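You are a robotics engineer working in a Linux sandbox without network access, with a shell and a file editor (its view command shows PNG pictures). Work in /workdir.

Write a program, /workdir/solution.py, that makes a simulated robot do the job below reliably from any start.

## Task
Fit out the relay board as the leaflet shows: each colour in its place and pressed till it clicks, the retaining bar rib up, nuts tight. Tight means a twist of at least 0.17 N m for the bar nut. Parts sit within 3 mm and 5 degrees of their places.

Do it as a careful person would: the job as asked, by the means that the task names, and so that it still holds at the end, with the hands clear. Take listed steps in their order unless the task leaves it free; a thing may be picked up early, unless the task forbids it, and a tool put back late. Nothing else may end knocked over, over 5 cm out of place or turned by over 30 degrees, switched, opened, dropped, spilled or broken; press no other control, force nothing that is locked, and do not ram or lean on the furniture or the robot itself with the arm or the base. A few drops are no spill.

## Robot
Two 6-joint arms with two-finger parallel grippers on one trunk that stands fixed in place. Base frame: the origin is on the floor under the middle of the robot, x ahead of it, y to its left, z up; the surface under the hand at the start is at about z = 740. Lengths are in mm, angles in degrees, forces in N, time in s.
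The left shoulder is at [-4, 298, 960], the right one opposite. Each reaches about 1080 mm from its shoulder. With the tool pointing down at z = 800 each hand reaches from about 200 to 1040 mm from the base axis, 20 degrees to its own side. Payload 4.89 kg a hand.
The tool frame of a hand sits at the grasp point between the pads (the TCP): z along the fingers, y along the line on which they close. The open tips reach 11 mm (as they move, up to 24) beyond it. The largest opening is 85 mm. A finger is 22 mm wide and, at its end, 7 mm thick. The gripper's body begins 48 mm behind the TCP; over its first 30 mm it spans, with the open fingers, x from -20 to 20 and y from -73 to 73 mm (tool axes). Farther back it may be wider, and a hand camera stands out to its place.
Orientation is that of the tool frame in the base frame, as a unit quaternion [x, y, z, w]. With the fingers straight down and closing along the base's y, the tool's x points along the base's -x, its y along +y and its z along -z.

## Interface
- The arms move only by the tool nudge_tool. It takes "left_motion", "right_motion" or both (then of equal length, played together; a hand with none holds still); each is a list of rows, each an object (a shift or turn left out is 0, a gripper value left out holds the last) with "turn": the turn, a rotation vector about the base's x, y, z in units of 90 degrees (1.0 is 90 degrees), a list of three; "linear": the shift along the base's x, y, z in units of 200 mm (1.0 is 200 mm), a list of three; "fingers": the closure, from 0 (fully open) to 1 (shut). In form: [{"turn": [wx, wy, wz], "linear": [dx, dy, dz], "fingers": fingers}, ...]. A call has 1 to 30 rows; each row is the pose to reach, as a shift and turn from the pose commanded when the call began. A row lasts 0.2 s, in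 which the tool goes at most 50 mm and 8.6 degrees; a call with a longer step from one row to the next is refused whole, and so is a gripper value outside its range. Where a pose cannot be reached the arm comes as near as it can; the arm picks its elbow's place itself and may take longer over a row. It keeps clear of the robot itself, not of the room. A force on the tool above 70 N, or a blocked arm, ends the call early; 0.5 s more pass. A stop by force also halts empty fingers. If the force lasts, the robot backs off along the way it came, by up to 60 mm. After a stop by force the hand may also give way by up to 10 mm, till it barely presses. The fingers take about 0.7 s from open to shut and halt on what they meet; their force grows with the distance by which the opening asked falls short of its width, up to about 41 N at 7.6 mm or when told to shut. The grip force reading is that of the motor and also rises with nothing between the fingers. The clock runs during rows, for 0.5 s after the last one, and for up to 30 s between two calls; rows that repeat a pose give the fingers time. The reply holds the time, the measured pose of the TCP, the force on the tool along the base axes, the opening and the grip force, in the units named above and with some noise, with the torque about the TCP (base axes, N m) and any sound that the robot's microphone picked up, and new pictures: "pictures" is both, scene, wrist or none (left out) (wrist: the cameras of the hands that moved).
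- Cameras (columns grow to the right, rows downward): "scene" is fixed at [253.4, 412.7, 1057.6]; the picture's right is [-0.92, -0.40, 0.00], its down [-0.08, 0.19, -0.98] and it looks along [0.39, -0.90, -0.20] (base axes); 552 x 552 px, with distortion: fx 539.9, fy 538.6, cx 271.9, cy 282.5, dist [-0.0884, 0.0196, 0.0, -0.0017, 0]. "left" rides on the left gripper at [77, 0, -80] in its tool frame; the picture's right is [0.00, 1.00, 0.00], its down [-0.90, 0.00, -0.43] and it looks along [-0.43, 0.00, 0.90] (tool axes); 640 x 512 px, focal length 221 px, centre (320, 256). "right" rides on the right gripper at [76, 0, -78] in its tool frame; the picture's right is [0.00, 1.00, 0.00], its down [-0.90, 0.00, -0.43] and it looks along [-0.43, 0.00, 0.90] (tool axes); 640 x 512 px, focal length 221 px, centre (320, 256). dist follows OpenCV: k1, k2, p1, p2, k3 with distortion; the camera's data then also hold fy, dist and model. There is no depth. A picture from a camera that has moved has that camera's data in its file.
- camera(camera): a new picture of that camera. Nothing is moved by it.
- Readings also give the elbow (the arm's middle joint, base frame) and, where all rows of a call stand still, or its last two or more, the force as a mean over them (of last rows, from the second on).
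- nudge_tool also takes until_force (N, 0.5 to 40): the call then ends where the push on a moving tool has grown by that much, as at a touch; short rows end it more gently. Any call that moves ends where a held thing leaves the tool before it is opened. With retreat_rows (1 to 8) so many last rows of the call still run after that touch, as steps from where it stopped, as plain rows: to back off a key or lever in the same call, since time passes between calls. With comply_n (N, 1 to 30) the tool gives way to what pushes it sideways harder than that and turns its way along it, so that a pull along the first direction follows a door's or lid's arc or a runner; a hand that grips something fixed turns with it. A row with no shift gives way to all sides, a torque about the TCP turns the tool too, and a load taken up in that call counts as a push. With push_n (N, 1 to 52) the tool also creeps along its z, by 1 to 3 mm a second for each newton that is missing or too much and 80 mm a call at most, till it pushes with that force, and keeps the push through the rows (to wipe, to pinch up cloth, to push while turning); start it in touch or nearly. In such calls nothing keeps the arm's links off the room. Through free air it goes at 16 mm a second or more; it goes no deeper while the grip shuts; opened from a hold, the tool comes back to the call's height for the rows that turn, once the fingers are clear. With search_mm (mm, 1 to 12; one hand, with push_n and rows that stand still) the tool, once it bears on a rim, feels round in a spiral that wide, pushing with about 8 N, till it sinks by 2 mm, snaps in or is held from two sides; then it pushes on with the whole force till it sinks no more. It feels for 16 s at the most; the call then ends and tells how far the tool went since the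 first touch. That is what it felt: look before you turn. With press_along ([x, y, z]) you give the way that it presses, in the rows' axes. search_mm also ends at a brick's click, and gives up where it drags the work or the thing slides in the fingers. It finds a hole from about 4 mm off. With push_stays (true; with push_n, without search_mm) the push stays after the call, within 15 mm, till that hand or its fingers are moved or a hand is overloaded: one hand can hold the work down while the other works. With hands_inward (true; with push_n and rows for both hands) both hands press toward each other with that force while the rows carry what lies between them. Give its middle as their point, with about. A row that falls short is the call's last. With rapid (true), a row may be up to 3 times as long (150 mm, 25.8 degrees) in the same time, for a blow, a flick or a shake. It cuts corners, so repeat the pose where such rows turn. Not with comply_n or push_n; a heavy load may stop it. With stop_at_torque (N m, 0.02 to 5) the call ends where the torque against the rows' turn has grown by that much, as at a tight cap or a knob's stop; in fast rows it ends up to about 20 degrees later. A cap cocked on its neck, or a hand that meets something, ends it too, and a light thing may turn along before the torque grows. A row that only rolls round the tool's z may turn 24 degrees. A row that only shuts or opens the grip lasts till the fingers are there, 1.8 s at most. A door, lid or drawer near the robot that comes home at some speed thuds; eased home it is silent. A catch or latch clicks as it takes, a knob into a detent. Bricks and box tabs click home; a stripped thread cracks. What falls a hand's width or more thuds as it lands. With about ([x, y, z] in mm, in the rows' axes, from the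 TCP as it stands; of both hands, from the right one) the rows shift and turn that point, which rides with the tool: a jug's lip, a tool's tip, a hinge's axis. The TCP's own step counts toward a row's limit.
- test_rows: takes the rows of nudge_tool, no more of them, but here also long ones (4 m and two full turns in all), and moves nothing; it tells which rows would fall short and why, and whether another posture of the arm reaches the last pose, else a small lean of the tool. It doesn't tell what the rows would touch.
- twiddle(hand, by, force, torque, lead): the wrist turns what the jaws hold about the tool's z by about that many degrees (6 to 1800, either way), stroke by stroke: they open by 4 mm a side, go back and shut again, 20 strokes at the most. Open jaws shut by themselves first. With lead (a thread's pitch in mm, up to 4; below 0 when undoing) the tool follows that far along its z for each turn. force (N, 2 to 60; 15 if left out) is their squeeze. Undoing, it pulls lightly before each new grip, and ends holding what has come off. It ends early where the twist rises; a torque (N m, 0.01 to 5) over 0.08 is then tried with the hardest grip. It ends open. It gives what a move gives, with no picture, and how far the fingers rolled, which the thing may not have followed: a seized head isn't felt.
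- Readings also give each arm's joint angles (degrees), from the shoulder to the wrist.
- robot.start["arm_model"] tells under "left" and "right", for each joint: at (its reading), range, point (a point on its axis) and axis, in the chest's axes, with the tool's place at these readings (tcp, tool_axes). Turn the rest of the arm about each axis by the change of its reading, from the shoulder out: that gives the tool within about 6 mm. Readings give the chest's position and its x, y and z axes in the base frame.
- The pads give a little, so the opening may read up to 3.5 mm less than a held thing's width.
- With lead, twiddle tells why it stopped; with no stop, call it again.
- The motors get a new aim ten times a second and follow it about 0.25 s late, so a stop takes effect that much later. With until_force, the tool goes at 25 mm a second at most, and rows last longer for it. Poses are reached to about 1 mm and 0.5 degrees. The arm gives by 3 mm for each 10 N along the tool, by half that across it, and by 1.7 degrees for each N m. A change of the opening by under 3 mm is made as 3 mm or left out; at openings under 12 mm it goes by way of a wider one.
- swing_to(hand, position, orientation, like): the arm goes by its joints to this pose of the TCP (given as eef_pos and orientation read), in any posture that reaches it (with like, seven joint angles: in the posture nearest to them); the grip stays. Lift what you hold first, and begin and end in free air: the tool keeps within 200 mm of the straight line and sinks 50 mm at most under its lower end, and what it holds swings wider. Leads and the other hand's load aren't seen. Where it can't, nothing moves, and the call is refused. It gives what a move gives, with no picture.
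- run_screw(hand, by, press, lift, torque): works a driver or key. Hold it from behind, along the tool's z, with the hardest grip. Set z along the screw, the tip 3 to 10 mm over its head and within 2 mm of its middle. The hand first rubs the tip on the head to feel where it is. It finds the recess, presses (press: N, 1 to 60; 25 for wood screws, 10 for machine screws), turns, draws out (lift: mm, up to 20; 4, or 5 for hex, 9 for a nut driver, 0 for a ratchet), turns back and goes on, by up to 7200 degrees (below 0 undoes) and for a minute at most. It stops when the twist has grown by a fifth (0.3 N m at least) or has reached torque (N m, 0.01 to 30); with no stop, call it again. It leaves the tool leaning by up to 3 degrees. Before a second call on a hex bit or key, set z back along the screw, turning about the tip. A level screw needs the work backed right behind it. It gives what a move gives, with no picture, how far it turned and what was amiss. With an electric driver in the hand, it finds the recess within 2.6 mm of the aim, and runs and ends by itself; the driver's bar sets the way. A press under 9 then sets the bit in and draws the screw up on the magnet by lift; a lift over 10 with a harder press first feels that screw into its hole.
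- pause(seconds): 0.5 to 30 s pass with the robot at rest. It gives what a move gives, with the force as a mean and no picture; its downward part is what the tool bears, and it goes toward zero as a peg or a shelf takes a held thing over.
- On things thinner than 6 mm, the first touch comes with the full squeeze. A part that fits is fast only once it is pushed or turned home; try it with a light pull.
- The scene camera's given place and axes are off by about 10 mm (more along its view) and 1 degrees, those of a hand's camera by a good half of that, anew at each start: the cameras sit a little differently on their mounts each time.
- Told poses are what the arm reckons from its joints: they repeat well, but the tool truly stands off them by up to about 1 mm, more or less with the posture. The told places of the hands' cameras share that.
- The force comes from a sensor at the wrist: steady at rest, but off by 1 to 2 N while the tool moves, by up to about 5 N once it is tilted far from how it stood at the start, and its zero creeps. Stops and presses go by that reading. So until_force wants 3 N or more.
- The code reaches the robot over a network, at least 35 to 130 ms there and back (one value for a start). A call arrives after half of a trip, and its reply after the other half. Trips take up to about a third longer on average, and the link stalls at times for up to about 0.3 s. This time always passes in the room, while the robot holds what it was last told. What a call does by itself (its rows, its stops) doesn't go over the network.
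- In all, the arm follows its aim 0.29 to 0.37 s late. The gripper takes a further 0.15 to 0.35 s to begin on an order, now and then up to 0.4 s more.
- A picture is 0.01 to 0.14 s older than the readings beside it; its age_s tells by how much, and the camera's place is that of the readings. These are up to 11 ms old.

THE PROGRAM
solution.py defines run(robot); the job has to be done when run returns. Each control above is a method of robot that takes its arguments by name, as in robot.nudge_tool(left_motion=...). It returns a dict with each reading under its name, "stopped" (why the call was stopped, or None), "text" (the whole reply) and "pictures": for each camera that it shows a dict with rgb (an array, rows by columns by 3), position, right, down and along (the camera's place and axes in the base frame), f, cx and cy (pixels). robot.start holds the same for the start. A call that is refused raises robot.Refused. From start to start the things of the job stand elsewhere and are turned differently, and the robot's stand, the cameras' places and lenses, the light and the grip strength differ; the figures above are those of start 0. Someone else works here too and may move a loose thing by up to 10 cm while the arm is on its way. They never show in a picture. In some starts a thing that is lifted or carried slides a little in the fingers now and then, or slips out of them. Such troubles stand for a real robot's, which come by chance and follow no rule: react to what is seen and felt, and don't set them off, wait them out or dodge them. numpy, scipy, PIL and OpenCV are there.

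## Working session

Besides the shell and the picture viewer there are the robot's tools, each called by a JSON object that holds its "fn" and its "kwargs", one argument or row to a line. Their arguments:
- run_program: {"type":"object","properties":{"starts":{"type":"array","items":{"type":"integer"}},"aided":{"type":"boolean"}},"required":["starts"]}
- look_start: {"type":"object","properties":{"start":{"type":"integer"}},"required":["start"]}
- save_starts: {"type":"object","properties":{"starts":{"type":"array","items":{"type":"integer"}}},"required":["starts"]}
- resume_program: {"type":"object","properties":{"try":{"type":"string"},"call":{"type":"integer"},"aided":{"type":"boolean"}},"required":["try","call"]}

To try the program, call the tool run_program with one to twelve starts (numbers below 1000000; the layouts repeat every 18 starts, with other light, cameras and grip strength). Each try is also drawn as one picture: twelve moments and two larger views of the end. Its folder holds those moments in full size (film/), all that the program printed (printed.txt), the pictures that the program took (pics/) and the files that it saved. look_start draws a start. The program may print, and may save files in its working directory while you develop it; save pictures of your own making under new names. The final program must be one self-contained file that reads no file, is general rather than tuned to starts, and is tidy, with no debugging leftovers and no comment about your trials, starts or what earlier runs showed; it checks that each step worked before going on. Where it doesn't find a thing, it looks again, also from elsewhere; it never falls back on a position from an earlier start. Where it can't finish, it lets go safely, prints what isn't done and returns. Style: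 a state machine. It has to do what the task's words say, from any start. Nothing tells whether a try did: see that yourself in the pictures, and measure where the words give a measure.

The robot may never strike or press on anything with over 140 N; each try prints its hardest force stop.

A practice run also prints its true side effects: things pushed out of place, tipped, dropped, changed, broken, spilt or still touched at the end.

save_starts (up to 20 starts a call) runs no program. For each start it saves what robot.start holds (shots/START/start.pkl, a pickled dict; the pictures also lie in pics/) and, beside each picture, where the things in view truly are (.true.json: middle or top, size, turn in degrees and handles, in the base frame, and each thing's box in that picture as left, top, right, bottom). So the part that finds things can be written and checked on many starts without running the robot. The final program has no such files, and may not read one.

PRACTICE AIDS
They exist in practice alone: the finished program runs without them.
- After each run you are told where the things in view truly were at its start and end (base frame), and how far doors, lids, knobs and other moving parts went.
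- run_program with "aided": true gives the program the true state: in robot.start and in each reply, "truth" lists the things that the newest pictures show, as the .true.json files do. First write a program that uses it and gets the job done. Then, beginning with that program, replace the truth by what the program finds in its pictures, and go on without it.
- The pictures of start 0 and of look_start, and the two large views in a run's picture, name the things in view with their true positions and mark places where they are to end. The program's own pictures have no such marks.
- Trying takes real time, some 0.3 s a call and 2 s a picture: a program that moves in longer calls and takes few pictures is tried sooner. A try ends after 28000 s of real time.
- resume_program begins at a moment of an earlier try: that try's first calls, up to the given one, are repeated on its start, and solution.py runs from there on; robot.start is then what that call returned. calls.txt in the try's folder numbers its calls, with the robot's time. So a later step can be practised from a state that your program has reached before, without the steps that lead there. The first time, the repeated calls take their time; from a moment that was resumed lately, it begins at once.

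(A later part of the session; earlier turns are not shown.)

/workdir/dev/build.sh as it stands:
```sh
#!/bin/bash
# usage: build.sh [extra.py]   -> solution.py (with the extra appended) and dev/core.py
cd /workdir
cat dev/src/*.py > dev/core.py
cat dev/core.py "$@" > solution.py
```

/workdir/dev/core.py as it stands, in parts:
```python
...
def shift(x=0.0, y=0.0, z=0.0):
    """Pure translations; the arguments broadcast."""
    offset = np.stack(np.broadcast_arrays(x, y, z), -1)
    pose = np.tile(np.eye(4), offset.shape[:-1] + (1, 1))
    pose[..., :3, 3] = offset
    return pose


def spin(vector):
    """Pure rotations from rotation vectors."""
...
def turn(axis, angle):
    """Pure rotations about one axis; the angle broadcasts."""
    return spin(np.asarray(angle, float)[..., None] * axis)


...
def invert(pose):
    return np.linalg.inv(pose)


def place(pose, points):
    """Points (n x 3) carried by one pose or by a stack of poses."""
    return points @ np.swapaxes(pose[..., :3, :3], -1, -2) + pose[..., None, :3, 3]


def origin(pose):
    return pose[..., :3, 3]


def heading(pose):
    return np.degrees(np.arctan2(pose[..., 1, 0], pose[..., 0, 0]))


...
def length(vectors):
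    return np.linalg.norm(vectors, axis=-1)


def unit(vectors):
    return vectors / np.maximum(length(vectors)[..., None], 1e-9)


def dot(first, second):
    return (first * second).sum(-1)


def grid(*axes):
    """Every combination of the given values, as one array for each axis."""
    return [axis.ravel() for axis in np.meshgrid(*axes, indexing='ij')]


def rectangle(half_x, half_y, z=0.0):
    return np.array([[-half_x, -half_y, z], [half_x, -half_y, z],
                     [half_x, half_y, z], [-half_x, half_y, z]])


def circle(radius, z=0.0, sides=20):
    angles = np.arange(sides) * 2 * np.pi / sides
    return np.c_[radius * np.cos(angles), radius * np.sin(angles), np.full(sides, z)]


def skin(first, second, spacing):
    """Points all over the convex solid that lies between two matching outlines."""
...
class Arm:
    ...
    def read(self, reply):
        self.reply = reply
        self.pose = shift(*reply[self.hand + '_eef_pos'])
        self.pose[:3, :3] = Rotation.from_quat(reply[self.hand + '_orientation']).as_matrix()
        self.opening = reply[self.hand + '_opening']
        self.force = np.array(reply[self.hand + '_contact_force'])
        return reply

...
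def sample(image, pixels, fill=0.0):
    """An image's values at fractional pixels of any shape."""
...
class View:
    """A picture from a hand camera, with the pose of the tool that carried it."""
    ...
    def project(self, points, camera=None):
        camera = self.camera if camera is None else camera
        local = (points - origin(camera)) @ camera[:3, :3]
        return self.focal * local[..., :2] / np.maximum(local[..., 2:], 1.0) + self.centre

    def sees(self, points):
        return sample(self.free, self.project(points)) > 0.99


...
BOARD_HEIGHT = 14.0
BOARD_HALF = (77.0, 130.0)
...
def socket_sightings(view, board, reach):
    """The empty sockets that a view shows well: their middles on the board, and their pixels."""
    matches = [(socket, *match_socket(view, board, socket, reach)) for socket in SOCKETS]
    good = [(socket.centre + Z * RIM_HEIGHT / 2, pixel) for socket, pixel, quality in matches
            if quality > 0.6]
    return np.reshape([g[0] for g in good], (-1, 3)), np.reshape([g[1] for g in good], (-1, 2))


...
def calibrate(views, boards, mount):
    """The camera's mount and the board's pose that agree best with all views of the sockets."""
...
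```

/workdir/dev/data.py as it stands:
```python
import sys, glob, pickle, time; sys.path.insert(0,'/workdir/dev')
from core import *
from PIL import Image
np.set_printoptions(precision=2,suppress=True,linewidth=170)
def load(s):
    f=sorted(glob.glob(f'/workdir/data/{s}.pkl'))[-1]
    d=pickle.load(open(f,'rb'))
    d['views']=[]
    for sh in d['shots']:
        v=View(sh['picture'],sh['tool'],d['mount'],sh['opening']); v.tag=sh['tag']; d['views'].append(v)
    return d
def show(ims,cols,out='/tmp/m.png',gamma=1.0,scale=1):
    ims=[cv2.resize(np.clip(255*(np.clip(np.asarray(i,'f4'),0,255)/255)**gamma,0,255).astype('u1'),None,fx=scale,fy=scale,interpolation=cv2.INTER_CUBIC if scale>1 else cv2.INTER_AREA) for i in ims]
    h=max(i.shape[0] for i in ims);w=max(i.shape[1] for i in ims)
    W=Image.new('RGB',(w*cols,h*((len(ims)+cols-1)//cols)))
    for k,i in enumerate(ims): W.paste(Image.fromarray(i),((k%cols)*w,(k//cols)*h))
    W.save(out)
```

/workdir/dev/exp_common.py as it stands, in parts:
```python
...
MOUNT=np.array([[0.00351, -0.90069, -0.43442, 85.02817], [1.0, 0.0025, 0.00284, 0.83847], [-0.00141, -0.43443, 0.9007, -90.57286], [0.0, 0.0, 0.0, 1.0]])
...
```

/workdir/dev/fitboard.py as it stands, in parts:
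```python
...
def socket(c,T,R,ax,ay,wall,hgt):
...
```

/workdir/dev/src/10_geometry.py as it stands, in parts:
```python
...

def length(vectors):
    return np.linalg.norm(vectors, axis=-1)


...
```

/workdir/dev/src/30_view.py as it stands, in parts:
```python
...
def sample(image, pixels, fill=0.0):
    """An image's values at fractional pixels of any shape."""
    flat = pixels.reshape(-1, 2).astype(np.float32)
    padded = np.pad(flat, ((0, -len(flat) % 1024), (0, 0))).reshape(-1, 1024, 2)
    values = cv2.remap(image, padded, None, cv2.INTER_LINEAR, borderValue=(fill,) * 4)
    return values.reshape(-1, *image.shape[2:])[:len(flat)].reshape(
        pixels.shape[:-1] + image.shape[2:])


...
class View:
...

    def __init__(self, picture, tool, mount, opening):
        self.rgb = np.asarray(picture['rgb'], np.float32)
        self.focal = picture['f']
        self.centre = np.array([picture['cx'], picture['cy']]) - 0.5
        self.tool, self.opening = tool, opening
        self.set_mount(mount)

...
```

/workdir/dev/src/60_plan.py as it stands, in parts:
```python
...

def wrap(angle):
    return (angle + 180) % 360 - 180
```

View /tmp/m.png

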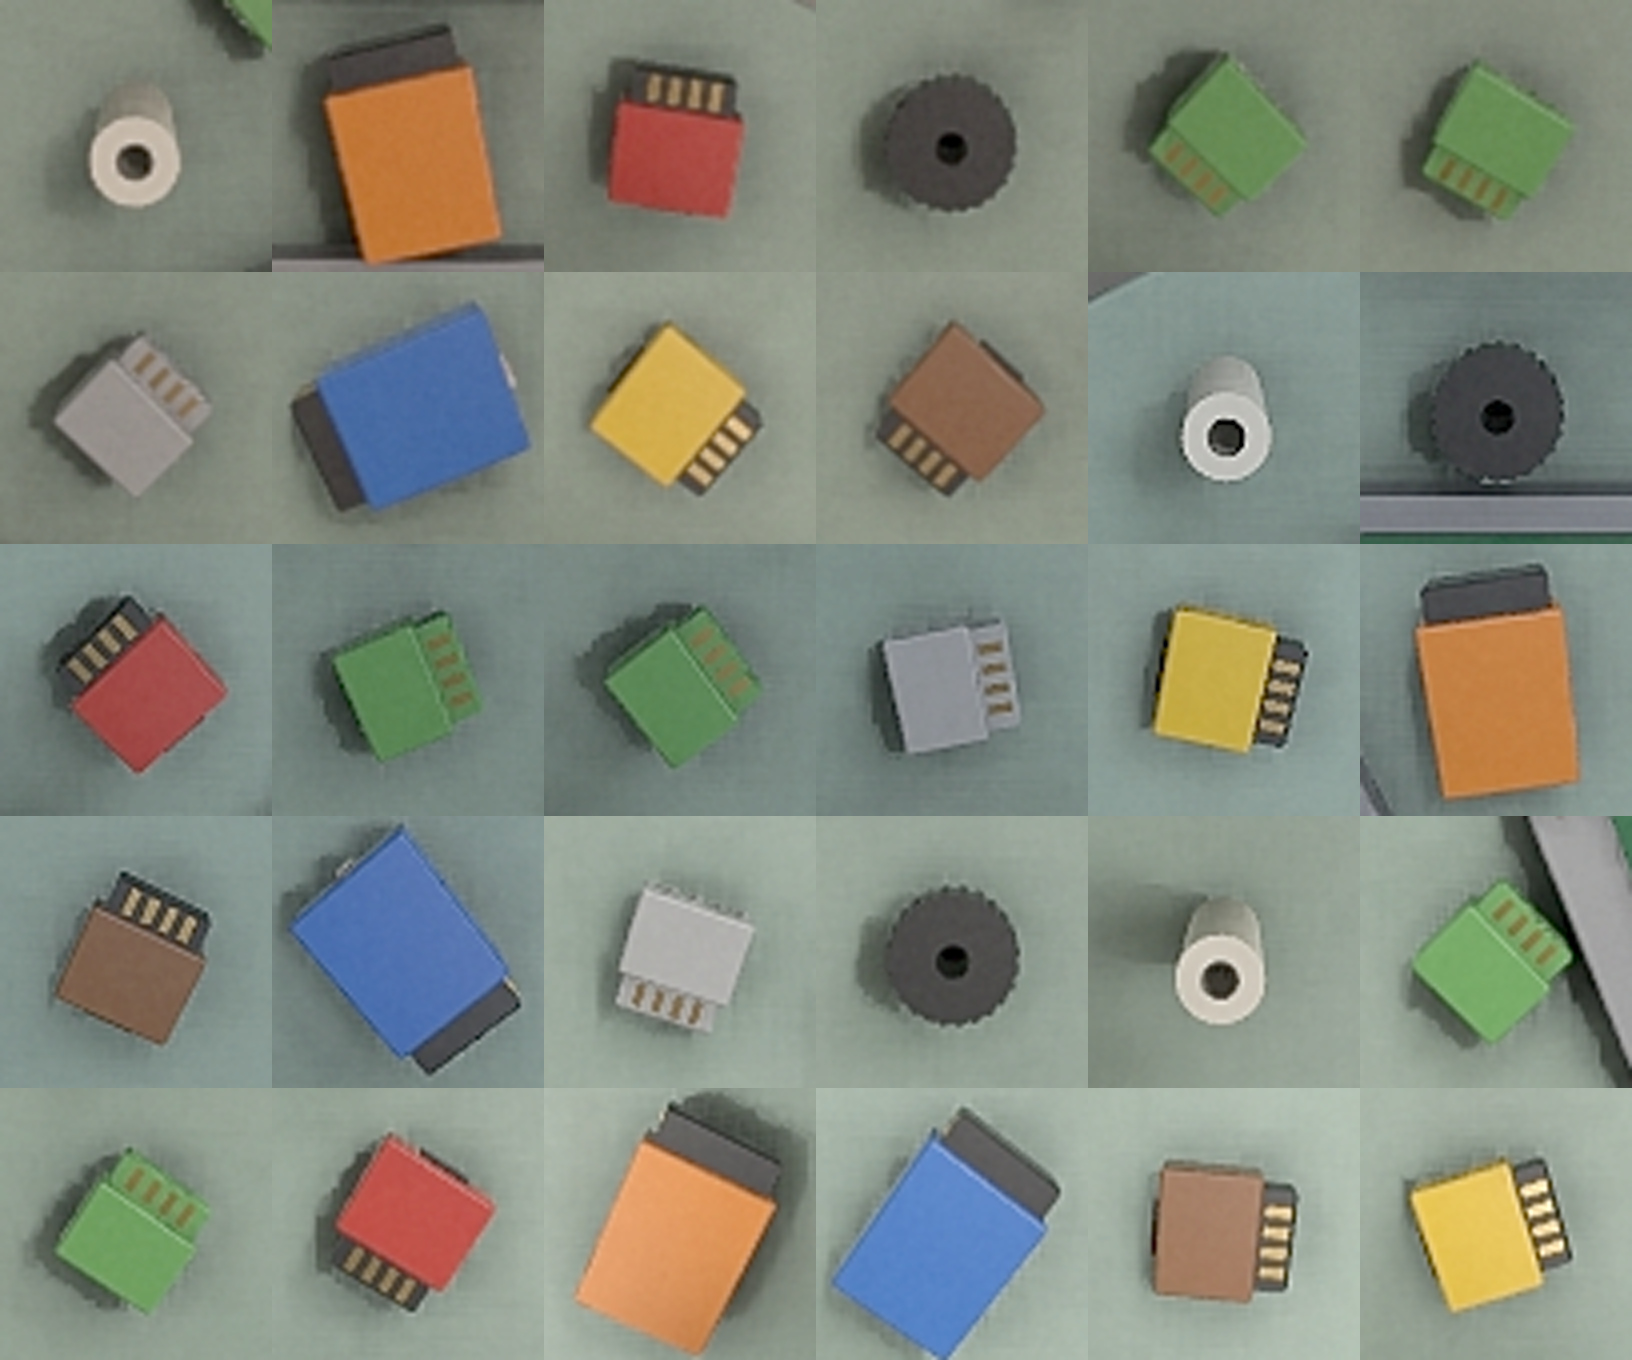

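```bash
cd /workdir; cat > /tmp/recal.py <<'E'
from data import *
for s in range(18):
    d=load(s)
    vs=[v for v in d['views'] if v.tag in('board','survey')]
    vs=[v for v in vs if len(socket_sightings(v,d['board'],3)[0])>=2]
    m,b,e=calibrate(vs,[d['board']]*len(vs),d['mount'])
    print(s,len(vs),origin(b),round(heading(b),2),round(e,2),origin(m))
    del d['views']; d['mount']=m; d['board']=b
    pickle.dump(d,open(f'data/{s}.pkl','wb'))
E
dev/py /tmp/recal.py
cat > /tmp/a.py <<'E'
from data import *
import collections
import matplotlib; 
E
python3 -c "import matplotlib; print(matplotlib.__version__)"
cat > /tmp/a.py <<'E'
from data import *
import collections
def tones(rgb):
    l=np.log(rgb+6)
    return np.stack([l[...,0]-l[...,1],l[...,2]-l[...,1],l[...,1]],-1)
R=collections.defaultdict(list)
for s in range(18):
    d=load(s); T=d['board']@shift(z=-14)
    x,y=grid(np.arange(-220,180,6.),np.arange(-400,400,6.)); P=np.c_[x,y,0*x]; P=place(T,P[(abs(x)>90)|(abs(y)>140)])
    tabs=[]
    for v in d['views']:
        if v.tag in('board','leaflet'): continue
        t=tones(cv2.GaussianBlur(v.rgb,(0,0),1.0))
        Q=P[v.sees(P)]; q=sample(t,v.project(Q)); tab=np.median(q,0); tabs.append(np.r_[tab,np.percentile(abs(q-tab),50,axis=0)])
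        for th in d['truth']:
            c=np.array(th['centre']); c[2]=th['foot_top_z'][1]-2
            if th['name'] in('pillar','bar nut'): c[0]+=5.5
            if not v.sees(c[None])[0] or length(c-v.eye)>330 or (v.eye-c)[2]<0.75*length(c-v.eye): continue
            near=length(Q-c)<70
            if near.sum()<50: continue
            loc=np.median(q[near],0)
            R[th['name']].append(sample(t,v.project(c[None]))[0]-loc)
    print(s,np.median(tabs,0).round(3), np.ptp(tabs,axis=0)[:3])
for k,a in R.items():
    print(f'{k:22}',len(a),*[np.percentile(np.array(a)[:,i],[2,16,50,84,98]) for i in range(3)])
E
dev/py /tmp/a.py
```

```text
0 13 [ 679.27 -360.81  751.75] -0.05 0.28 [ 85.37   0.81 -90.12]
1 14 [ 629.69 -360.93  752.59] -0.04 0.28 [ 85.11   1.74 -89.02]
2 12 [806.31 296.59 752.43] 44.98 0.2 [ 74.9   -1.67 -87.53]
3 10 [ 630.38 -310.75  751.69] 0.05 0.3 [ 74.59   1.85 -77.62]
4 13 [ 630.46 -310.93  751.93] -0.01 0.24 [ 77.35  -0.69 -80.55]
5 10 [ 830.62 -310.57  750.18] 0.07 0.3 [ 68.92   0.2  -65.45]
6 15 [ 679.73 -310.83  752.07] 0.01 0.28 [ 77.33   1.86 -80.61]
7 14 [ 730.01 -310.19  751.25] 0.07 0.2 [ 79.06  -4.44 -85.29]
8 15 [ 630.21 -310.43  752.37] -0.0 0.27 [ 71.66   3.91 -73.95]
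9 13 [ 630.44 -311.28  751.57] -0.04 0.27 [ 81.04  -0.69 -82.49]
10 9 [ 730.75 -360.71  751.03] -0.1 0.31 [ 75.51  -7.65 -84.47]
11 9 [ 630.21 -310.88  752.46] -0.03 0.3 [ 79.28  -3.35 -85.37]
12 12 [ 629.77 -310.76  752.49] -0.0 0.23 [ 74.12  -0.23 -62.24]
13 15 [ 730.04 -310.19  752.6 ] 0.01 0.24 [ 79.1   -2.27 -77.97]
14 13 [ 630.11 -360.48  751.81] 0.03 0.28 [ 81.97  -1.16 -86.45]
15 14 [ 630.68 -360.41  751.69] -0.07 0.41 [ 77.55  -4.94 -73.15]
16 13 [ 629.9  -311.33  751.8 ] -0.06 0.26 [ 83.79   0.24 -88.98]
17 15 [ 679.67 -309.43  753.6 ] 0.12 0.23 [ 80.89   2.99 -72.87]
0 [-0.1  -0.11  4.66  0.    0.01  0.13] [0.01 0.01 0.28]
1 [-0.09 -0.13  4.78  0.01  0.01  0.11] [0.01 0.01 0.29]
2 [-0.11 -0.14  4.75  0.01  0.01  0.12] [0.01 0.02 0.51]
3 [-0.08 -0.14  4.83  0.01  0.01  0.11] [0.   0.01 0.35]
4 [-0.07 -0.14  4.79  0.01  0.01  0.1 ] [0.01 0.01 0.25]
5 [-0.13 -0.08  4.94  0.01  0.01  0.07] [0.01 0.02 0.26]
6 [-0.12 -0.08  4.88  0.01  0.01  0.08] [0.01 0.02 0.36]
7 [-0.15 -0.04  4.94  0.01  0.01  0.1 ] [0.01 0.02 0.27]
8 [-0.07 -0.17  4.82  0.    0.01  0.09] [0.   0.01 0.36]
9 [-0.16 -0.04  4.83  0.    0.    0.09] [0.01 0.01 0.27]
10 [-0.22 -0.09  4.87  0.    0.01  0.1 ] [0.01 0.01 0.27]
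11 [-0.11 -0.11  4.98  0.01  0.01  0.09] [0.01 0.02 0.25]
12 [-0.12 -0.09  4.85  0.    0.    0.16] [0.   0.01 0.41]
13 [-0.17 -0.06  4.76  0.01  0.01  0.1 ] [0.01 0.01 0.27]
14 [-0.14 -0.08  4.82  0.01  0.01  0.1 ] [0.01 0.01 0.27]
15 [-0.07 -0.18  4.95  0.01  0.01  0.11] [0.01 0.03 0.28]
16 [-0.1  -0.13  4.9   0.01  0.01  0.11] [0.01 0.01 0.25]
17 [-0.13 -0.16  4.82  0.01  0.01  0.09] [0.   0.01 0.27]
red fuse plug          108 [0.64 0.91 1.19 1.25 1.3 ] [-0.06 -0.04 -0.01  0.04  0.06] [-1.   -0.94 -0.86 -0.56 -0.27]
pillar                 164 [0.14 0.15 0.16 0.17 0.17] [0.01 0.02 0.02 0.03 0.04] [0.16 0.29 0.34 0.39 0.45]
orange relay           193 [0.5  0.62 0.71 0.73 0.74] [-0.88 -0.83 -0.75 -0.46 -0.19] [-0.34 -0.25 -0.2  -0.07  0.04]
retaining bar          69 [0.07 0.11 0.13 0.14 0.15] [0.02 0.06 0.07 0.09 0.12] [-0.25 -0.01  0.15  0.32  0.69]
blue relay             182 [-0.45 -0.42 -0.36 -0.21 -0.05] [0.43 0.57 0.65 0.69 0.7 ] [-0.47 -0.43 -0.38 -0.27 -0.08]
brown fuse plug        105 [0.31 0.38 0.48 0.52 0.53] [-0.3  -0.27 -0.21 -0.08 -0.01] [-0.68 -0.61 -0.55 -0.37 -0.17]
grey terminal block    94 [0.11 0.12 0.12 0.13 0.14] [0.08 0.09 0.1  0.1  0.11] [0.02 0.04 0.09 0.14 0.18]
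bar nut                213 [0.12 0.13 0.14 0.15 0.17] [0.06 0.08 0.09 0.1  0.11] [-1.24 -1.13 -1.05 -0.82 -0.5 ]
yellow fuse plug       98 [0.27 0.32 0.34 0.36 0.38] [-1.35 -1.25 -1.07 -0.69 -0.43] [0.01 0.09 0.12 0.19 0.24]
green terminal block   307 [-0.36 -0.35 -0.34 -0.29 -0.11] [-0.56 -0.54 -0.52 -0.45 -0.21] [-0.11 -0.02  0.01  0.06  0.17]Traceback (most recent call last):
  File "<string>", line 1, in <module>
    import matplotlib; print(matplotlib.__version__)
    ^^^^^^^^^^^^^^^^^
ModuleNotFoundError: No module named 'matplotlib'
```

```bash
cd /workdir; cat > /tmp/a.py <<'E'
from data import *
exec(open('dev/exp_common.py').read())
ims=[]
def crop(v,c,r=24):
    p=np.round(v.project(np.array(c,float)[None])[0]).astype(int)
    if (p<r).any() or p[0]>640-r or p[1]>512-r: return
    ims.append(cv2.resize(v.rgb[p[1]-r:p[1]+r,p[0]-r:p[0]+r],(256,256),interpolation=cv2.INTER_CUBIC))
L=[]
for s in (4,6,7,8,11,13,16):
    d=load(s)
    for t in d['truth']:
        if t['name']=='bar nut':
            c=np.array(t['centre'])-2*Z
            for v in d['views']:
                r=v.eye-c
                if v.sees(c[None])[0] and length(r)<260: L.append((r[2]/length(r),v,c))
L.sort(key=lambda a:a[0])
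for a,v,c in L[:7]: crop(v,c)
for f in ('013','012'):
  for s in pickle.load(open(f'runs/{f}_start0/shots.pkl','rb')):
    v=View(s['picture'],s['tool'],MOUNT,s['opening'])
    if s['tag'] in('done','tw'): crop(v,[722,-468,810],34)
    if s['tag'] in('n1 above','nut over stud'): crop(v,[722,-468,800],50)
    if s['tag'] in('nut over stud',): crop(v,[722,-400,805],50)
show(ims,7,gamma=0.55)
E
dev/py /tmp/a.py
```

```text
(no output)
```

View /tmp/m.png

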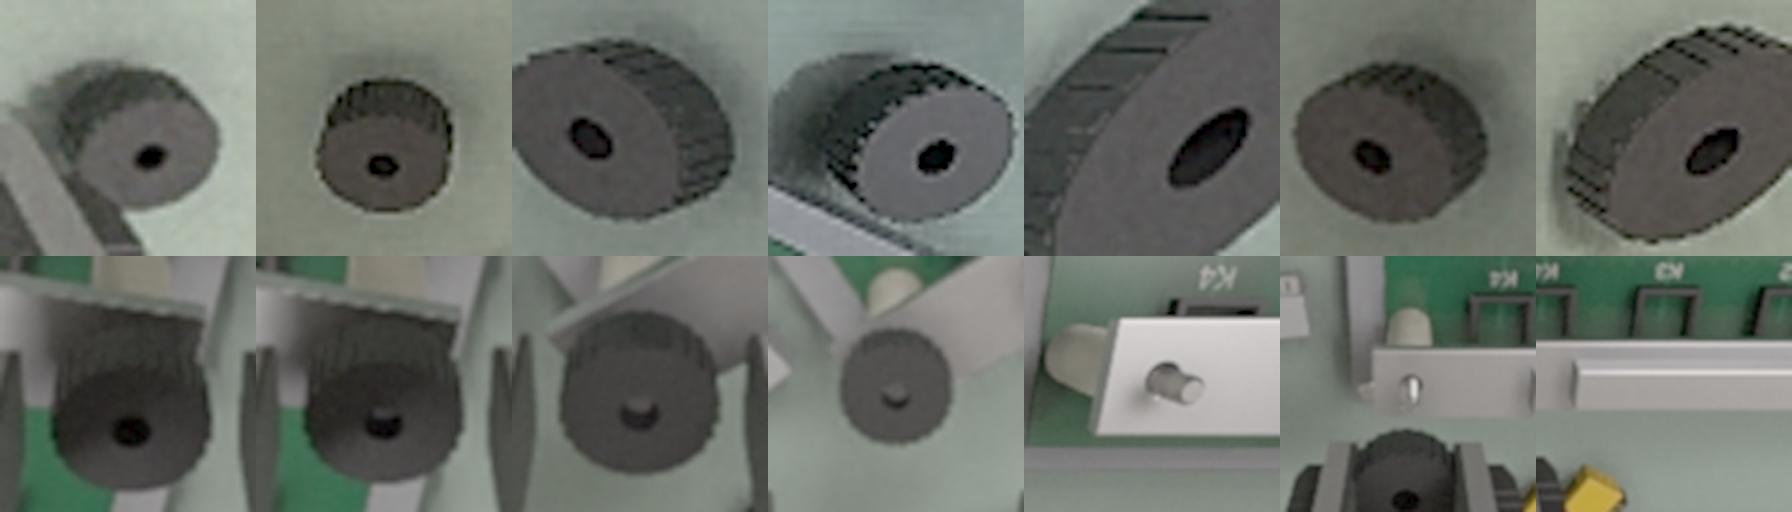

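```bash
cd /workdir; cat > /tmp/a.py <<'E'
from data import *
import collections
R=collections.defaultdict(list)
for s in range(18):
    d=load(s); T=d['board']@shift(z=-14)
    x,y=grid(np.arange(-220,180,6.),np.arange(-400,400,6.)); P=np.c_[x,y,0*x]; P=place(T,P[(abs(x)>90)|(abs(y)>140)])
    tab=np.median(np.vstack([sample(v.rgb,v.project(P[v.sees(P)])) for v in d['views'] if v.tag=='board']),0)
    white=tab*np.exp([0.13,0,0.10])
    for v in d['views']:
        if v.tag in('leaflet',): continue
        t=cv2.GaussianBlur(v.rgb,(0,0),0.8)/white
        for th in d['truth']:
            for k,z in enumerate((th['foot_top_z'][1]-2,744)):
                c=np.array(th['centre']); c[2]=z
                if th['name'] in('pillar','bar nut'): c[0]+=5.5*(k==0)
                if not v.sees(c[None])[0] or length(c-v.eye)>300 or (v.eye-c)[2]<0.6*length(c-v.eye): continue
                R[th['name']].append(sample(t,v.project(c[None]))[0])
        Q=P[v.sees(P)][::20]; R['table']+=list(sample(t,v.project(Q)))
        Q=place(d['board'],np.array([[20,y,0.] for y in(-90,-30,30,90)])); R['pcb']+=list(sample(t,v.project(Q[v.sees(Q)])))
pickle.dump(dict(R),open('/tmp/R.pkl','wb'))
for g in (1.0,2.2):
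  for k,a in sorted(R.items()):
    a=np.array(a)**g; m=a.mean(1); ca=(a[:,0]-(a[:,1]+a[:,2])/2); cb=(a[:,1]-a[:,2])*0.866
    q=[3,16,50,84,97]
    print(f'{k:22}',len(a),np.percentile((np.degrees(np.arctan2(cb,ca))+60)%360-60,q).round(),np.percentile(np.hypot(ca,cb)/m,q),np.percentile(m**(1/g),q))
  print()
E
dev/py /tmp/a.py
```

```text
Traceback (most recent call last):
  File "/tmp/a.py", line 19, in <module>
    Q=place(d['board'],np.array([[20,y,0.] for y in(-90,-30,30,90)])); R['pcb']+=list(sample(t,v.project(Q[v.sees(Q)])))
                                                                                      ~~~~~~^^^^^^^^^^^^^^^^^^^^^^^^^^^
  File "/workdir/dev/core.py", line 323, in sample
    values = cv2.remap(image, padded, None, cv2.INTER_LINEAR, borderValue=(fill,) * 4)
cv2.error: OpenCV(4.12.0) /io/opencv/modules/imgproc/src/imgwarp.cpp:1703: error: (-215:Assertion failed) !_map1.empty() in function 'remap'
```

```bash
cd /workdir; python3 - <<'E'
p='dev/src/30_view.py'; s=open(p).read()
s=s.replace("np.pad(flat, ((0, -len(flat) % 1024), (0, 0)))","np.pad(flat, ((0, 1024 - len(flat) % 1024), (0, 0)))")
open(p,'w').write(s)
E
dev/build.sh; dev/py /tmp/a.py
```

```text
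bar nut                595 [-44.   0.  43. 142. 277.] [0.   0.01 0.03 0.06 0.14] [0.05 0.21 0.29 0.41 0.61]
blue relay             511 [219. 220. 221. 222. 224.] [0.49 0.76 0.97 1.03 1.06] [0.32 0.65 0.79 0.91 1.15]
brown fuse plug        262 [18. 21. 22. 24. 25.] [0.27 0.41 0.63 0.7  0.72] [0.44 0.56 0.65 0.8  1.04]
green terminal block   851 [ 94. 108. 110. 111. 112.] [0.32 0.56 0.64 0.67 0.69] [0.43 0.56 0.67 0.77 1.02]
grey terminal block    282 [ 31.  61. 148. 192. 237.] [0.   0.01 0.01 0.02 0.16] [0.62 0.88 1.07 1.18 1.33]
orange relay           564 [20. 23. 24. 25. 26.] [0.58 0.9  1.17 1.23 1.28] [0.46 0.74 0.89 1.04 1.28]
pcb                    1628 [128. 134. 138. 141. 144.] [0.08 0.25 0.52 0.66 0.8 ] [0.3  0.36 0.44 0.71 1.16]
pillar                 565 [40. 43. 49. 66. 79.] [0.08 0.09 0.11 0.13 0.16] [0.5  0.65 1.11 1.46 1.62]
red fuse plug          302 [1. 2. 3. 3. 4.] [0.63 0.9  1.3  1.38 1.43] [0.47 0.59 0.7  0.84 1.03]
retaining bar          359 [ -3.  43.  98. 205. 238.] [0.   0.01 0.02 0.06 0.11] [0.49 0.7  1.02 1.47 2.14]
table                  96125 [ 45. 126. 133. 138. 162.] [0.05 0.12 0.13 0.14 0.66] [0.4  0.7  0.92 1.09 1.2 ]
yellow fuse plug       270 [42. 44. 45. 46. 47.] [0.58 0.78 1.03 1.14 1.18] [0.69 0.88 1.05 1.19 1.33]

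bar nut                595 [-44.   0.  43. 140. 277.] [0.01 0.02 0.06 0.13 0.31] [0.05 0.21 0.29 0.41 0.61]
blue relay             511 [227. 228. 229. 229. 230.] [1.07 1.59 1.87 1.95 1.98] [0.34 0.73 0.89 1.   1.19]
brown fuse plug        262 [15. 16. 16. 17. 18.] [0.6  0.89 1.31 1.42 1.46] [0.47 0.59 0.68 0.82 1.05]
green terminal block   851 [101. 112. 113. 114. 114.] [0.73 1.21 1.4  1.45 1.49] [0.45 0.59 0.71 0.81 1.04]
grey terminal block    282 [ 30.  61. 148. 192. 237.] [0.01 0.01 0.02 0.05 0.35] [0.62 0.88 1.07 1.18 1.33]
orange relay           564 [12. 12. 13. 14. 15.] [1.23 1.74 2.02 2.08 2.12] [0.52 0.87 1.04 1.18 1.34]
pcb                    1628 [127. 131. 134. 135. 137.] [0.17 0.57 1.13 1.38 1.6 ] [0.32 0.38 0.46 0.71 1.16]
pillar                 565 [39. 42. 49. 66. 80.] [0.17 0.19 0.23 0.29 0.33] [0.5  0.65 1.11 1.46 1.62]
red fuse plug          302 [1. 1. 1. 1. 2.] [1.4  1.89 2.43 2.51 2.55] [0.56 0.72 0.84 0.95 1.11]
retaining bar          359 [ -3.  42.  98. 205. 238.] [0.01 0.02 0.05 0.12 0.24] [0.49 0.7  1.02 1.47 2.14]
table                  96125 [ 41. 125. 132. 137. 162.] [0.1  0.26 0.29 0.32 1.39] [0.42 0.7  0.93 1.09 1.21]
yellow fuse plug       270 [33. 35. 36. 37. 39.] [1.1  1.32 1.52 1.59 1.61] [0.78 1.02 1.2  1.32 1.42]
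```

```bash
cd /workdir; git init -q 2>/dev/null; cat > dev/src/35_colour.py <<'E'


# ----------------------------------------------------------------------------------- colours

HUES = {'red': 3.0, 'brown': 22.0, 'orange': 24.0, 'yellow': 45.0, 'green': 110.0, 'blue': 221.0}


def ramp(value, zero, one):
    return np.clip((value - zero) / (one - zero), 0, 1)


def chroma(rgb):
    """Hue and colourfulness as a complex number; glare changes neither."""
    red, green, blue = np.moveaxis(rgb, -1, 0)
    return red - (green + blue) / 2 + 0.866j * (green - blue)


class Palette:
    """Tells colours apart in this light: the board's frame is its grey, and the table is measured."""

    def __init__(self, views, board):
        def typical(points):
            points = place(board, points)
            return np.median(np.vstack([sample(view.rgb, view.project(points[view.sees(points)]))
                                        for view in views]), 0)

        x, y = grid(np.arange(-200.0, 170, 8), np.arange(-300.0, 300, 8))
        table = typical(np.c_[x, y, 0 * x - BOARD_HEIGHT][(abs(x) > 95) | (abs(y) > 150)])
        x, y = grid(np.arange(-55.0, 55, 3), np.array([-1, 1]) * (BOARD_HALF[1] - 6))
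        grey = typical(np.c_[x, y, 0 * x]) * FRAME_TINT
        self.white = (grey * table[1] / grey[1]).astype(np.float32)
        self.table = chroma(table / self.white) / (table / self.white).mean()

    def likeness(self, rgb, colour):
        """How much each pixel looks like a colour, from 0 to 1."""
        rgb = rgb / self.white
        light, colourful = rgb.mean(-1), chroma(rgb)
        tint = colourful / (light + 0.01)
        noise = 0.008 / (light + 0.02)
        if colour == 'table':
            return ramp(abs(tint - self.table) - noise, 0.075, 0.035) * ramp(light, 0.12, 0.22)
        if colour == 'white':
            return ramp(abs(tint - (0.065 + 0.085j)), 0.095, 0.05) * ramp(light, 0.35, 0.55)
        if colour not in HUES:
            dark, bright = {'black': (-1, 0.72), 'grey': (0.5, 1.7), 'metal': (0.35, 9)}[colour]
            return (ramp(abs(tint) - noise, 0.08, 0.035) * ramp(light - dark, 0, 0.15)
                    * ramp(bright - light, 0, 0.15))
        off = abs(wrap(np.degrees(np.angle(colourful)) - HUES[colour]))
        like = ramp(off, 15, 8) * ramp(abs(tint), 0.17, 0.28)
        vivid = ramp(np.maximum(abs(tint) / 0.85, abs(colourful) / 0.66), 0.88, 1.1)
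        return like * {'orange': vivid, 'brown': 1 - vivid}.get(colour, 1)
E
python3 - <<'E'
import re
p='/workdir/dev/src/60_plan.py'; s=open(p).read()
s=s.replace('''

def wrap(angle):
    return (angle + 180) % 360 - 180
''','')
open(p,'w').write(s)
p='/workdir/dev/src/10_geometry.py'; s=open(p).read()
s=s.replace('''def length(vectors):''','''def wrap(angle):
    return (angle + 180) % 360 - 180


def length(vectors):''')
open(p,'w').write(s)
E
mv dev/src/35_colour.py dev/src/45_colour.py; sed -i 's/^def ramp/FRAME_TINT = np.array([1.0, 1.0, 1.0])\n\n\ndef ramp/' dev/src/45_colour.py; dev/build.sh
cat > /tmp/a.py <<'E'
from data import *
for s in range(18):
    d=load(s); vs=[v for v in d['views'] if v.tag=='board']
    p=Palette(vs,d['board'])
    x,y=grid(np.arange(-220,180,6.),np.arange(-400,400,6.)); P=np.c_[x,y,0*x-14]; P=place(d['board'],P[(abs(x)>90)|(abs(y)>140)])
    tab=np.median(np.vstack([sample(v.rgb,v.project(P[v.sees(P)])) for v in vs]),0)
    print(s,np.round(np.log(p.white/(tab*np.exp([0.13,0,0.10])))*100,1),abs(p.table).round(3),np.degrees(np.angle(p.table)).round())
E
dev/py /tmp/a.py
```

```text
0 [-1.2 -0.   2.3] 0.125 118.0
1 [-2.4 -0.2  0.7] 0.108 120.0
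2 [-4.3 -3.2 -1.4] 0.115 120.0
3 [-0.8  0.   1.8] 0.119 122.0
4 [-1.8 -0.3  1. ] 0.113 120.0
5 [-1.8 -0.2  1.9] 0.122 118.0
6 [-1.5 -0.6  2. ] 0.124 118.0
7 [-1.3 -0.3  1.1] 0.118 121.0
8 [-1.2 -0.2  2.4] 0.126 118.0
9 [-1.1  0.8  2.5] 0.118 117.0
10 [-0.5  1.   2.2] 0.118 124.0
11 [-0.4  0.9  2.1] 0.117 122.0
12 [-2.5 -0.8  0.7] 0.111 118.0
13 [-0.2  0.3  2.4] 0.125 121.0
14 [-1.6  0.2  2.6] 0.123 116.0
15 [-2.5 -0.5 -0.5] 0.11 124.0
16 [-0.6  1.5  0.7] 0.107 130.0
17 [-3.2 -0.9 -0.4] 0.106 120.0
```

```bash
cd /workdir; python3 - <<'E'
p='/workdir/dev/src/45_colour.py'; s=open(p).read()
s=s.replace("FRAME_TINT = np.array([1.0, 1.0, 1.0])\n\n\ndef ramp","def ramp")
s=s.replace("'blue': 221.0}\n","'blue': 221.0}\nFRAME_TINT = np.array([0.987, 1.0, 1.018])\n")
s=s.replace("* FRAME_TINT","/ FRAME_TINT")
open(p,'w').write(s)
E
cat > dev/src/50_parts.py <<'E'


# ------------------------------------------------------------------------------------- parts
# A part's frame lies on the middle of its underside as it is fitted: z up, and y across its
# wide side.

def prism(outline, low, high):
    return outline + Z * low, outline + Z * high


class Shape:
    """Convex solids, each either in the part's own colour or in some other."""

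    def __init__(self, own, other=()):
        self.solids = list(own) + list(other)
        self.own = np.arange(len(self.solids)) < len(own)
        self.corners = np.vstack([np.vstack(solid) for solid in self.solids])
        self.middle = (self.corners.min(0) + self.corners.max(0)) / 2
        self.radius = length(self.corners - self.middle).max()
        self.planes, edges = [], []
        for low, high in self.solids:
            outward = unit(np.cross(np.roll(low, -1, 0) - low, Z))
            self.planes.append((np.vstack([outward, -Z, Z]),
                                np.r_[dot(outward, low), -low[0, 2], high[0, 2]]))
            for k in range(len(low)):
                for a, b, faces in ((low[k - 1], low[k], (outward[k - 1], -Z)),
                                    (high[k - 1], high[k], (outward[k - 1], Z)),
                                    (low[k], high[k], (outward[k - 1], outward[k]))):
                    count = round(length(b - a) / max(2.0, self.radius / 30))
                    edges += [(a + (b - a) * (n + 0.5) / count, unit(b - a), *faces)
                              for n in range(count)]
        self.edges = np.array(edges)
        self.surface = np.vstack([skin(*solid, 3.0) for solid in self.solids])

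    def cast(self, eye, points):
        """Where the rays from an eye through points first meet the shape (1 is at the point),
        and which solid they meet."""
        depths = []
        for normals, offsets in self.planes:
            rate = (points - eye) @ normals.T + 1e-9
            reach = (offsets - normals @ eye) / rate
            enter = np.where(rate < 0, reach, -np.inf).max(1)
            depths.append(np.where(enter < np.where(rate > 0, reach, np.inf).min(1), enter, np.inf))
        return np.min(depths, 0), np.argmin(depths, 0)

    def visible_edges(self, eye):
        """Points on the outline and on the sharp edges that an eye sees, and their directions."""
        points, along, first, second = np.moveaxis(self.edges, 1, 0)
        facing = np.array([dot(eye - points, first), dot(eye - points, second)]) > 0
        drawn = (facing[0] != facing[1]) | facing.all(0) & (dot(first, second) < 0.5)
        drawn[drawn] = self.cast(eye, points[drawn])[0] > 1 - 0.4 / length(eye - self.middle)
        return points[drawn], along[drawn]


@dataclass(eq=False)
class Kind:
    name: str
    shape: Shape
    size: tuple          # the whole part's extent along x, y and z
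    grip_from: float     # the height from which it has its full width
    round: bool = False

    @functools.cached_property
    def rests(self):
        """The poses in which it can rest on a level face, with its middle over the origin, and
        for each the turn after which it looks the same."""
        ways = [(X, 0, 180), (Y, -90, 360), (X, 90, 360), (X, 180, 180)]
        if self.round:
            ways = [(X, 0, 0), (Y, -90, 180)]
        poses = [turn(axis, angle) @ shift(*-self.shape.middle) for axis, angle, _ in ways]
        return [(shift(z=-place(pose, self.shape.corners)[:, 2].min()) @ pose, way[2])
                for pose, way in zip(poses, ways)]


def plug(name, size, base, dark_base):
    """A part with a body and, under it, a narrower base that goes into the socket."""
    body = prism(rectangle(size[0] / 2, size[1] / 2), base[2], size[2] - 0.5)
    foot = prism(rectangle(base[0] / 2, base[1] / 2), 0, base[2])
    contacts = prism(rectangle(base[0] / 2 + 0.1, base[1] / 2 - 2.5), 1.5, base[2] - 1)
    shape = Shape([body], [foot]) if dark_base else Shape([body, foot], [contacts])
    return Kind(name, shape, size, base[2])


def tube(name, diameter, height, bore):
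    shape = Shape([prism(circle(diameter / 2), 0, height)],
                  [prism(circle(bore / 2, sides=8), -0.05, height + 0.05)])
    return Kind(name, shape, (diameter, diameter, height), 0.0, True)


PLATE_THICKNESS = 5.0
RELAY = plug('relay', (21.0, 28.0, 41.0), (17.0, 23.0, 7.5), True)
FUSE = plug('fuse', (13.0, 25.0, 27.0), (9.5, 20.0, 8.0), True)
TERMINAL = plug('terminal', (16.0, 23.0, 24.0), (11.0, 20.0, 7.5), False)
PILLAR = tube('pillar', 16.0, 45.0, 6.6)
NUT = tube('nut', 24.4, 16.0, 5.4)
BAR = Kind('bar', Shape(
    [prism(rectangle(120, 12), 0, PLATE_THICKNESS), prism(rectangle(70, 7), PLATE_THICKNESS, 14)],
    [prism(circle(4.0, sides=8) + X * x, -0.05, PLATE_THICKNESS + 0.05) for x in (-108, 108)]),
    (140.0, 14.0, 14.0), PLATE_THICKNESS)
E
cat > dev/src/52_fit.py <<'E'


# ---------------------------------------------------------------------- finding parts in views

class Match:
    """Rates poses of a part against one view, by edges and by colours.  What is visible is
    worked out once, so the poses must be near the one that is given."""

    def __init__(self, view, kind, colour, pose):
        self.view, self.maps = view, view.part_maps(colour)
        shape = kind.shape
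        eye = place(invert(pose), view.eye[None])[0]
        points, along = shape.visible_edges(eye)
        seen = view.sees(place(pose, points))
        self.edges = points[seen]
        run = (view.project(place(pose, self.edges + along[seen]))
               - view.project(place(pose, self.edges)))
        self.across = 0.8 * unit(run)[:, ::-1] * [1, -1]
        self.edge_weights = length(run) / max(length(run).sum(), 1e-9)

        ahead = unit(shape.middle - eye)
        first = unit(np.cross(ahead, np.eye(3)[abs(ahead).argmin()] if kind is not BAR else X))
        axes = np.array([first, np.cross(ahead, first)])
        flat = (shape.corners - eye) @ axes.T * (
            length(shape.middle - eye) / ((shape.corners - eye) @ ahead))[:, None]
        steps = [np.arange(low - 5, high + 5, 2.2) for low, high in zip(flat.min(0), flat.max(0))]
        points = shape.middle + np.stack(grid(*steps), -1) @ axes
        depth, solid = shape.cast(eye, points)
        hit = np.isfinite(depth)
        points[hit] = eye + (points[hit] - eye) * depth[hit, None]
        near = ndimage.binary_dilation(hit.reshape(len(steps[0]), -1), iterations=2).ravel()
        seen = near & view.sees(place(pose, points))
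        self.share = (hit & seen).sum() / hit.sum()
        self.points, self.hit, self.own = points[seen], hit[seen], (hit & shape.own[solid])[seen]

    def edge_strength(self, poses):
        pixels = self.view.project(place(poses, self.edges))
        step = length(sample(self.view.tones, pixels + self.across)
                      - sample(self.view.tones, pixels - self.across))
        return step / (step + 0.1) @ self.edge_weights

    def colour_fit(self, poses):
        own, thing = np.moveaxis(sample(self.maps, self.view.project(place(poses, self.points))), -1, 0)
        fit = own @ np.where(self.own, 1.0, -1.0) + thing @ np.where(
            self.hit, np.where(self.own, 0.0, 0.7), -0.3)
        return fit / max(self.own.sum() + 0.7 * (self.hit & ~self.own).sum(), 1)

    def __call__(self, poses):
        return self.edge_strength(poses) + 0.7 * self.colour_fit(poses)


def rate(matches, poses):
    """The mean rating of poses over several views, each by how much of the part it shows."""
    return sum(match.share * match(poses) for match in matches) / max(
        sum(match.share for match in matches), 0.3)


def refine(views, kind, colour, pose, spread, axes=np.eye(4), rounds=9):
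    """Search round a pose for the best one.  The spread gives how far to shift along the given
    axes and to turn about them."""
    random = np.random.default_rng(0)
    free = np.flatnonzero(spread)
    pivot = shift(*place(pose, kind.shape.middle[None])[0] - origin(axes)) @ axes
    count = 30 + 25 * len(free)

    def moved(values):
        change = np.zeros(values.shape[:-1] + (6,))
        change[..., free] = values
        return pivot @ shift(*change.T[:3]) @ spin(change[..., 3:]) @ invert(pivot) @ pose

    mean, cover = np.zeros(len(free)), np.diag(np.square(spread)[free]).astype(float)
    for step in range(rounds):
        if step % 3 == 0:
            matches = [Match(view, kind, colour, moved(mean)) for view in views]
        values = np.vstack([mean, random.multivariate_normal(mean, cover, count)])
        best = values[np.argsort(-rate(matches, moved(values)))[:count // 7]]
        cover = 0.25 * cover + 0.75 * (best - mean).T @ (best - mean) / len(best)
        mean = best.mean(0)
    return moved(mean), float(rate(matches, moved(mean)))


def fit_resting(views, kind, colour, spot, rests):
    """The best pose of a part that rests near a spot, and its rating."""
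    x, y = grid(*[np.arange(-6.0, 7, 2)] * 2)
    guesses = []
    for rest, period in rests:
        for yaw in np.arange(0, max(period, 1), 15):
            pose = shift(*spot) @ turn(Z, yaw) @ rest
            matches = [Match(view, kind, colour, pose) for view in views[:2]]
            ratings = rate(matches, shift(x, y) @ pose)
            best = ratings.argmax()
            guesses.append((ratings[best], shift(x[best], y[best]) @ pose, period))
    guesses.sort(key=lambda guess: -guess[0])
    fits = [refine(views[:2], kind, colour, pose, (1.5, 1.5, 0, 0, 0, 6 * (period > 0)), rounds=4)
            + (period,) for _, pose, period in guesses[:5]]
    pose, _, period = max(fits, key=lambda fit: fit[1])
    return refine(views, kind, colour, pose, (0.8, 0.8, 0, 0, 0, 2 * (period > 0)), rounds=6)
E
python3 - <<'E'
p='/workdir/dev/src/30_view.py'; s=open(p).read()
s=s.replace('''    def __init__(self, picture, tool, mount, opening):
''','''    def __init__(self, picture, tool, mount, opening, palette=None):
''').replace('''        self.tool, self.opening = tool, opening
''','''        self.tool, self.opening, self.palette = tool, opening, palette
        self.likenesses = {}
''')
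s+='''
    @functools.cached_property
    def smooth(self):
        return cv2.GaussianBlur(self.rgb, (0, 0), 0.7)

    @functools.cached_property
    def tones(self):
        """The picture on a scale on which edges count alike in light and in shade."""
        tones = np.sqrt(self.smooth / self.palette.white + 0.02)
        return 2.5 * tones - 1.5 * tones.mean(-1, keepdims=True)

    def likeness(self, colour):
        if colour not in self.likenesses:
            self.likenesses[colour] = self.palette.likeness(self.smooth, colour).astype(np.float32)
        return self.likenesses[colour]

    def part_maps(self, colour):
        """How much each pixel looks like a colour, and how little like the table."""
        return cv2.merge([self.likeness(colour), 1 - self.likeness('table')])
'''
open(p,'w').write(s)
E
rm dev/src/50_scene.py; cat > dev/src/55_map.py <<'E'

MAP_LOW = np.array([-420, -560])
MAP_SIZE = np.array([920, 1360])
E
cat >> dev/data.py <<'E'
def loadp(s,dz=0):
    d=load(s); p=Palette([v for v in d['views'] if v.tag=='board'],d['board']); d['palette']=p
    for v in d['views']: v.palette=p
    return d
def kind_of(name):
    w=name.split()
    if name=='retaining bar': return BAR,'metal'
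    if name=='bar nut': return NUT,'black'
    if name=='pillar': return PILLAR,'white'
    return {'relay':RELAY,'fuse':FUSE,'terminal':TERMINAL}[w[1]],w[0]
def overlay(v,kind,pose,r=34,S=4):
    c=v.project(place(pose,kind.shape.middle[None]))[0]; lo=np.round(c).astype(int)-r
    im=cv2.resize(np.pad(v.rgb,((400,400),(400,400),(0,0)))[lo[1]+400:lo[1]+400+2*r,lo[0]+400:lo[0]+400+2*r],None,fx=S,fy=S,interpolation=cv2.INTER_CUBIC)
    pts,_=kind.shape.visible_edges(place(invert(pose),v.eye[None])[0])
    for q in (v.project(place(pose,pts))-lo+0.5)*S-0.5: cv2.circle(im,tuple(np.round(q).astype(int).tolist()),1,(255,0,255),-1)
    return im
def best_views(views,c,n=3,maxd=330):
    c=np.asarray(c,float)
    ring=c+circle(22,sides=6)
    vs=[v for v in views if v.sees(ring).all() and length(v.eye-c)<maxd]
    vs.sort(key=lambda v:length(v.eye-c)*(1+length(v.eye[:2]-c[:2])/300))
    return vs[:n]
E
dev/build.sh; cat > /tmp/a.py <<'E'
from data import *
ims=[]
for s in (4,5):
    d=loadp(s); lev=origin(d['board'])[2]-14+1
    for t in d['truth']:
        kind,col=kind_of(t['name'])
        if kind is BAR: continue
        c=np.array(t['centre']); vs=best_views(d['views'],c)
        t0=time.time()
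        pose,q=fit_resting(vs,kind,col,[c[0]+3,c[1]-2,lev],kind.rests)
        p2,q2=refine(vs,kind,col,pose,(.5,.5,1,0,0,1*(not kind.round)))
        m=place(pose,kind.shape.middle[None])[0]; m2=place(p2,kind.shape.middle[None])[0]
        print(t['name'][:14].ljust(14),len(vs),m-c,m2-c,round(wrap(math.degrees(math.atan2(-pose[1,2],-pose[0,2]))-t['yaw'])),round(q,2),round(q2,2),round(time.time()-t0,1))
        ims.append(overlay(vs[0],kind,p2))
show(ims,6,gamma=0.7)
E
dev/py /tmp/a.py
```

```text
pillar         3 [-0.06 -0.21 -0.52] [-0.27  0.03  1.64] -85 1.27 1.3 0.5
orange relay   3 [-0.1   0.37 -0.57] [-0.1   0.11 -0.03] 1 1.3 1.3 1.7
red fuse plug  3 [-0.13 -0.9  -0.57] [ 0.21 -0.78  0.55] 90 1.27 1.28 1.3
pillar         3 [ 0.68 -0.05 -0.52] [ 0.64 -0.04  0.07] -92 1.26 1.27 0.6
bar nut        3 [ 0.44 -0.48 -1.02] [ 0.4  -0.57 -0.59] -86 1.06 1.06 0.6
green terminal 3 [ 0.21 -0.31 -1.07] [ 0.09 -0.07  0.25] 90 1.12 1.13 1.2
bar nut        3 [ 0.07 -0.73 -1.02] [-0.04 -0.69 -0.13] 145 1.11 1.11 0.6
green terminal 3 [-3.86  1.21  2.68] [-2.66  1.39 -5.18] -60 0.97 1.07 1.2
grey terminal  3 [-0.25  0.38 -1.07] [-0.1   0.38 -1.64] 91 1.14 1.14 1.3
blue relay     3 [ 0.21 -0.14 -0.57] [ 0.24 -0.13 -0.65] 0 1.31 1.32 1.6
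blue relay     3 [ 0.77  0.1  -0.57] [ 0.62 -0.01  0.3 ] 0 1.32 1.33 1.5
yellow fuse pl 3 [ 0.74  0.42 -0.57] [ 0.57 -0.05  0.28] 90 1.27 1.27 1.3
orange relay   3 [ 0.7   0.51 -0.57] [ 0.7   0.51 -0.53] 0 1.33 1.33 1.6
brown fuse plu 3 [ 0.52  0.14 -0.57] [0.33 0.43 0.37] 90 1.22 1.23 1.2
green terminal 3 [ 0.91 -4.1   2.68] [ 1.29 -3.96 -0.83] 162 1.1 1.12 1.0
bar nut        3 [-0.55 -0.29 -2.77] [-0.55 -0.32 -2.7 ] 110 1.15 1.15 0.5
pillar         3 [ 0.16  0.83 -2.27] [-0.06  0.78 -0.81] -144 1.13 1.15 0.5
bar nut        3 [ 0.04  0.04 -2.77] [ 0.18 -0.07 -1.41] -100 1.14 1.15 0.5
green terminal 3 [-0.17  0.02 -2.82] [-0.77 -0.28  0.4 ] 89 1.03 1.07 1.0
green terminal 3 [ 0.08  0.42 -2.82] [-0.5   1.04 -0.62] 90 1.05 1.06 0.9
pillar         3 [ 0.63 -0.06 -2.27] [ 0.06 -0.72  2.26] -11 1.18 1.21 0.6
grey terminal  3 [ 0.25  0.54 -2.82] [-0.56  0.84 -0.59] 90 1.04 1.05 0.9
green terminal 3 [ 0.32  0.52 -2.82] [-0.12  0.68 -1.14] 89 1.02 1.05 1.1
blue relay     2 [ 0.49 -0.57 -2.32] [ 1.89  0.04 -4.18] 0 1.22 1.22 1.3
red fuse plug  3 [ 0.19  0.73 -2.32] [ 0.06  0.65 -1.68] 90 1.28 1.29 1.0
brown fuse plu 3 [-0.03  0.05 -2.32] [-0.12  0.42 -0.5 ] 91 1.09 1.1 1.0
orange relay   3 [-0.06  0.08 -2.32] [-0.    0.14 -2.58] 0 1.31 1.31 1.2
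orange relay   3 [ 0.03  0.06 -2.32] [ 0.06  0.03 -2.48] 0 1.27 1.27 1.2
yellow fuse pl 3 [ 0.29  0.38 -2.32] [ 0.41  0.16 -0.98] 90 1.1 1.11 1.1
blue relay     3 [ 0.3   0.43 -2.32] [ 0.34  0.7  -1.58] 1 1.23 1.23 1.5
```

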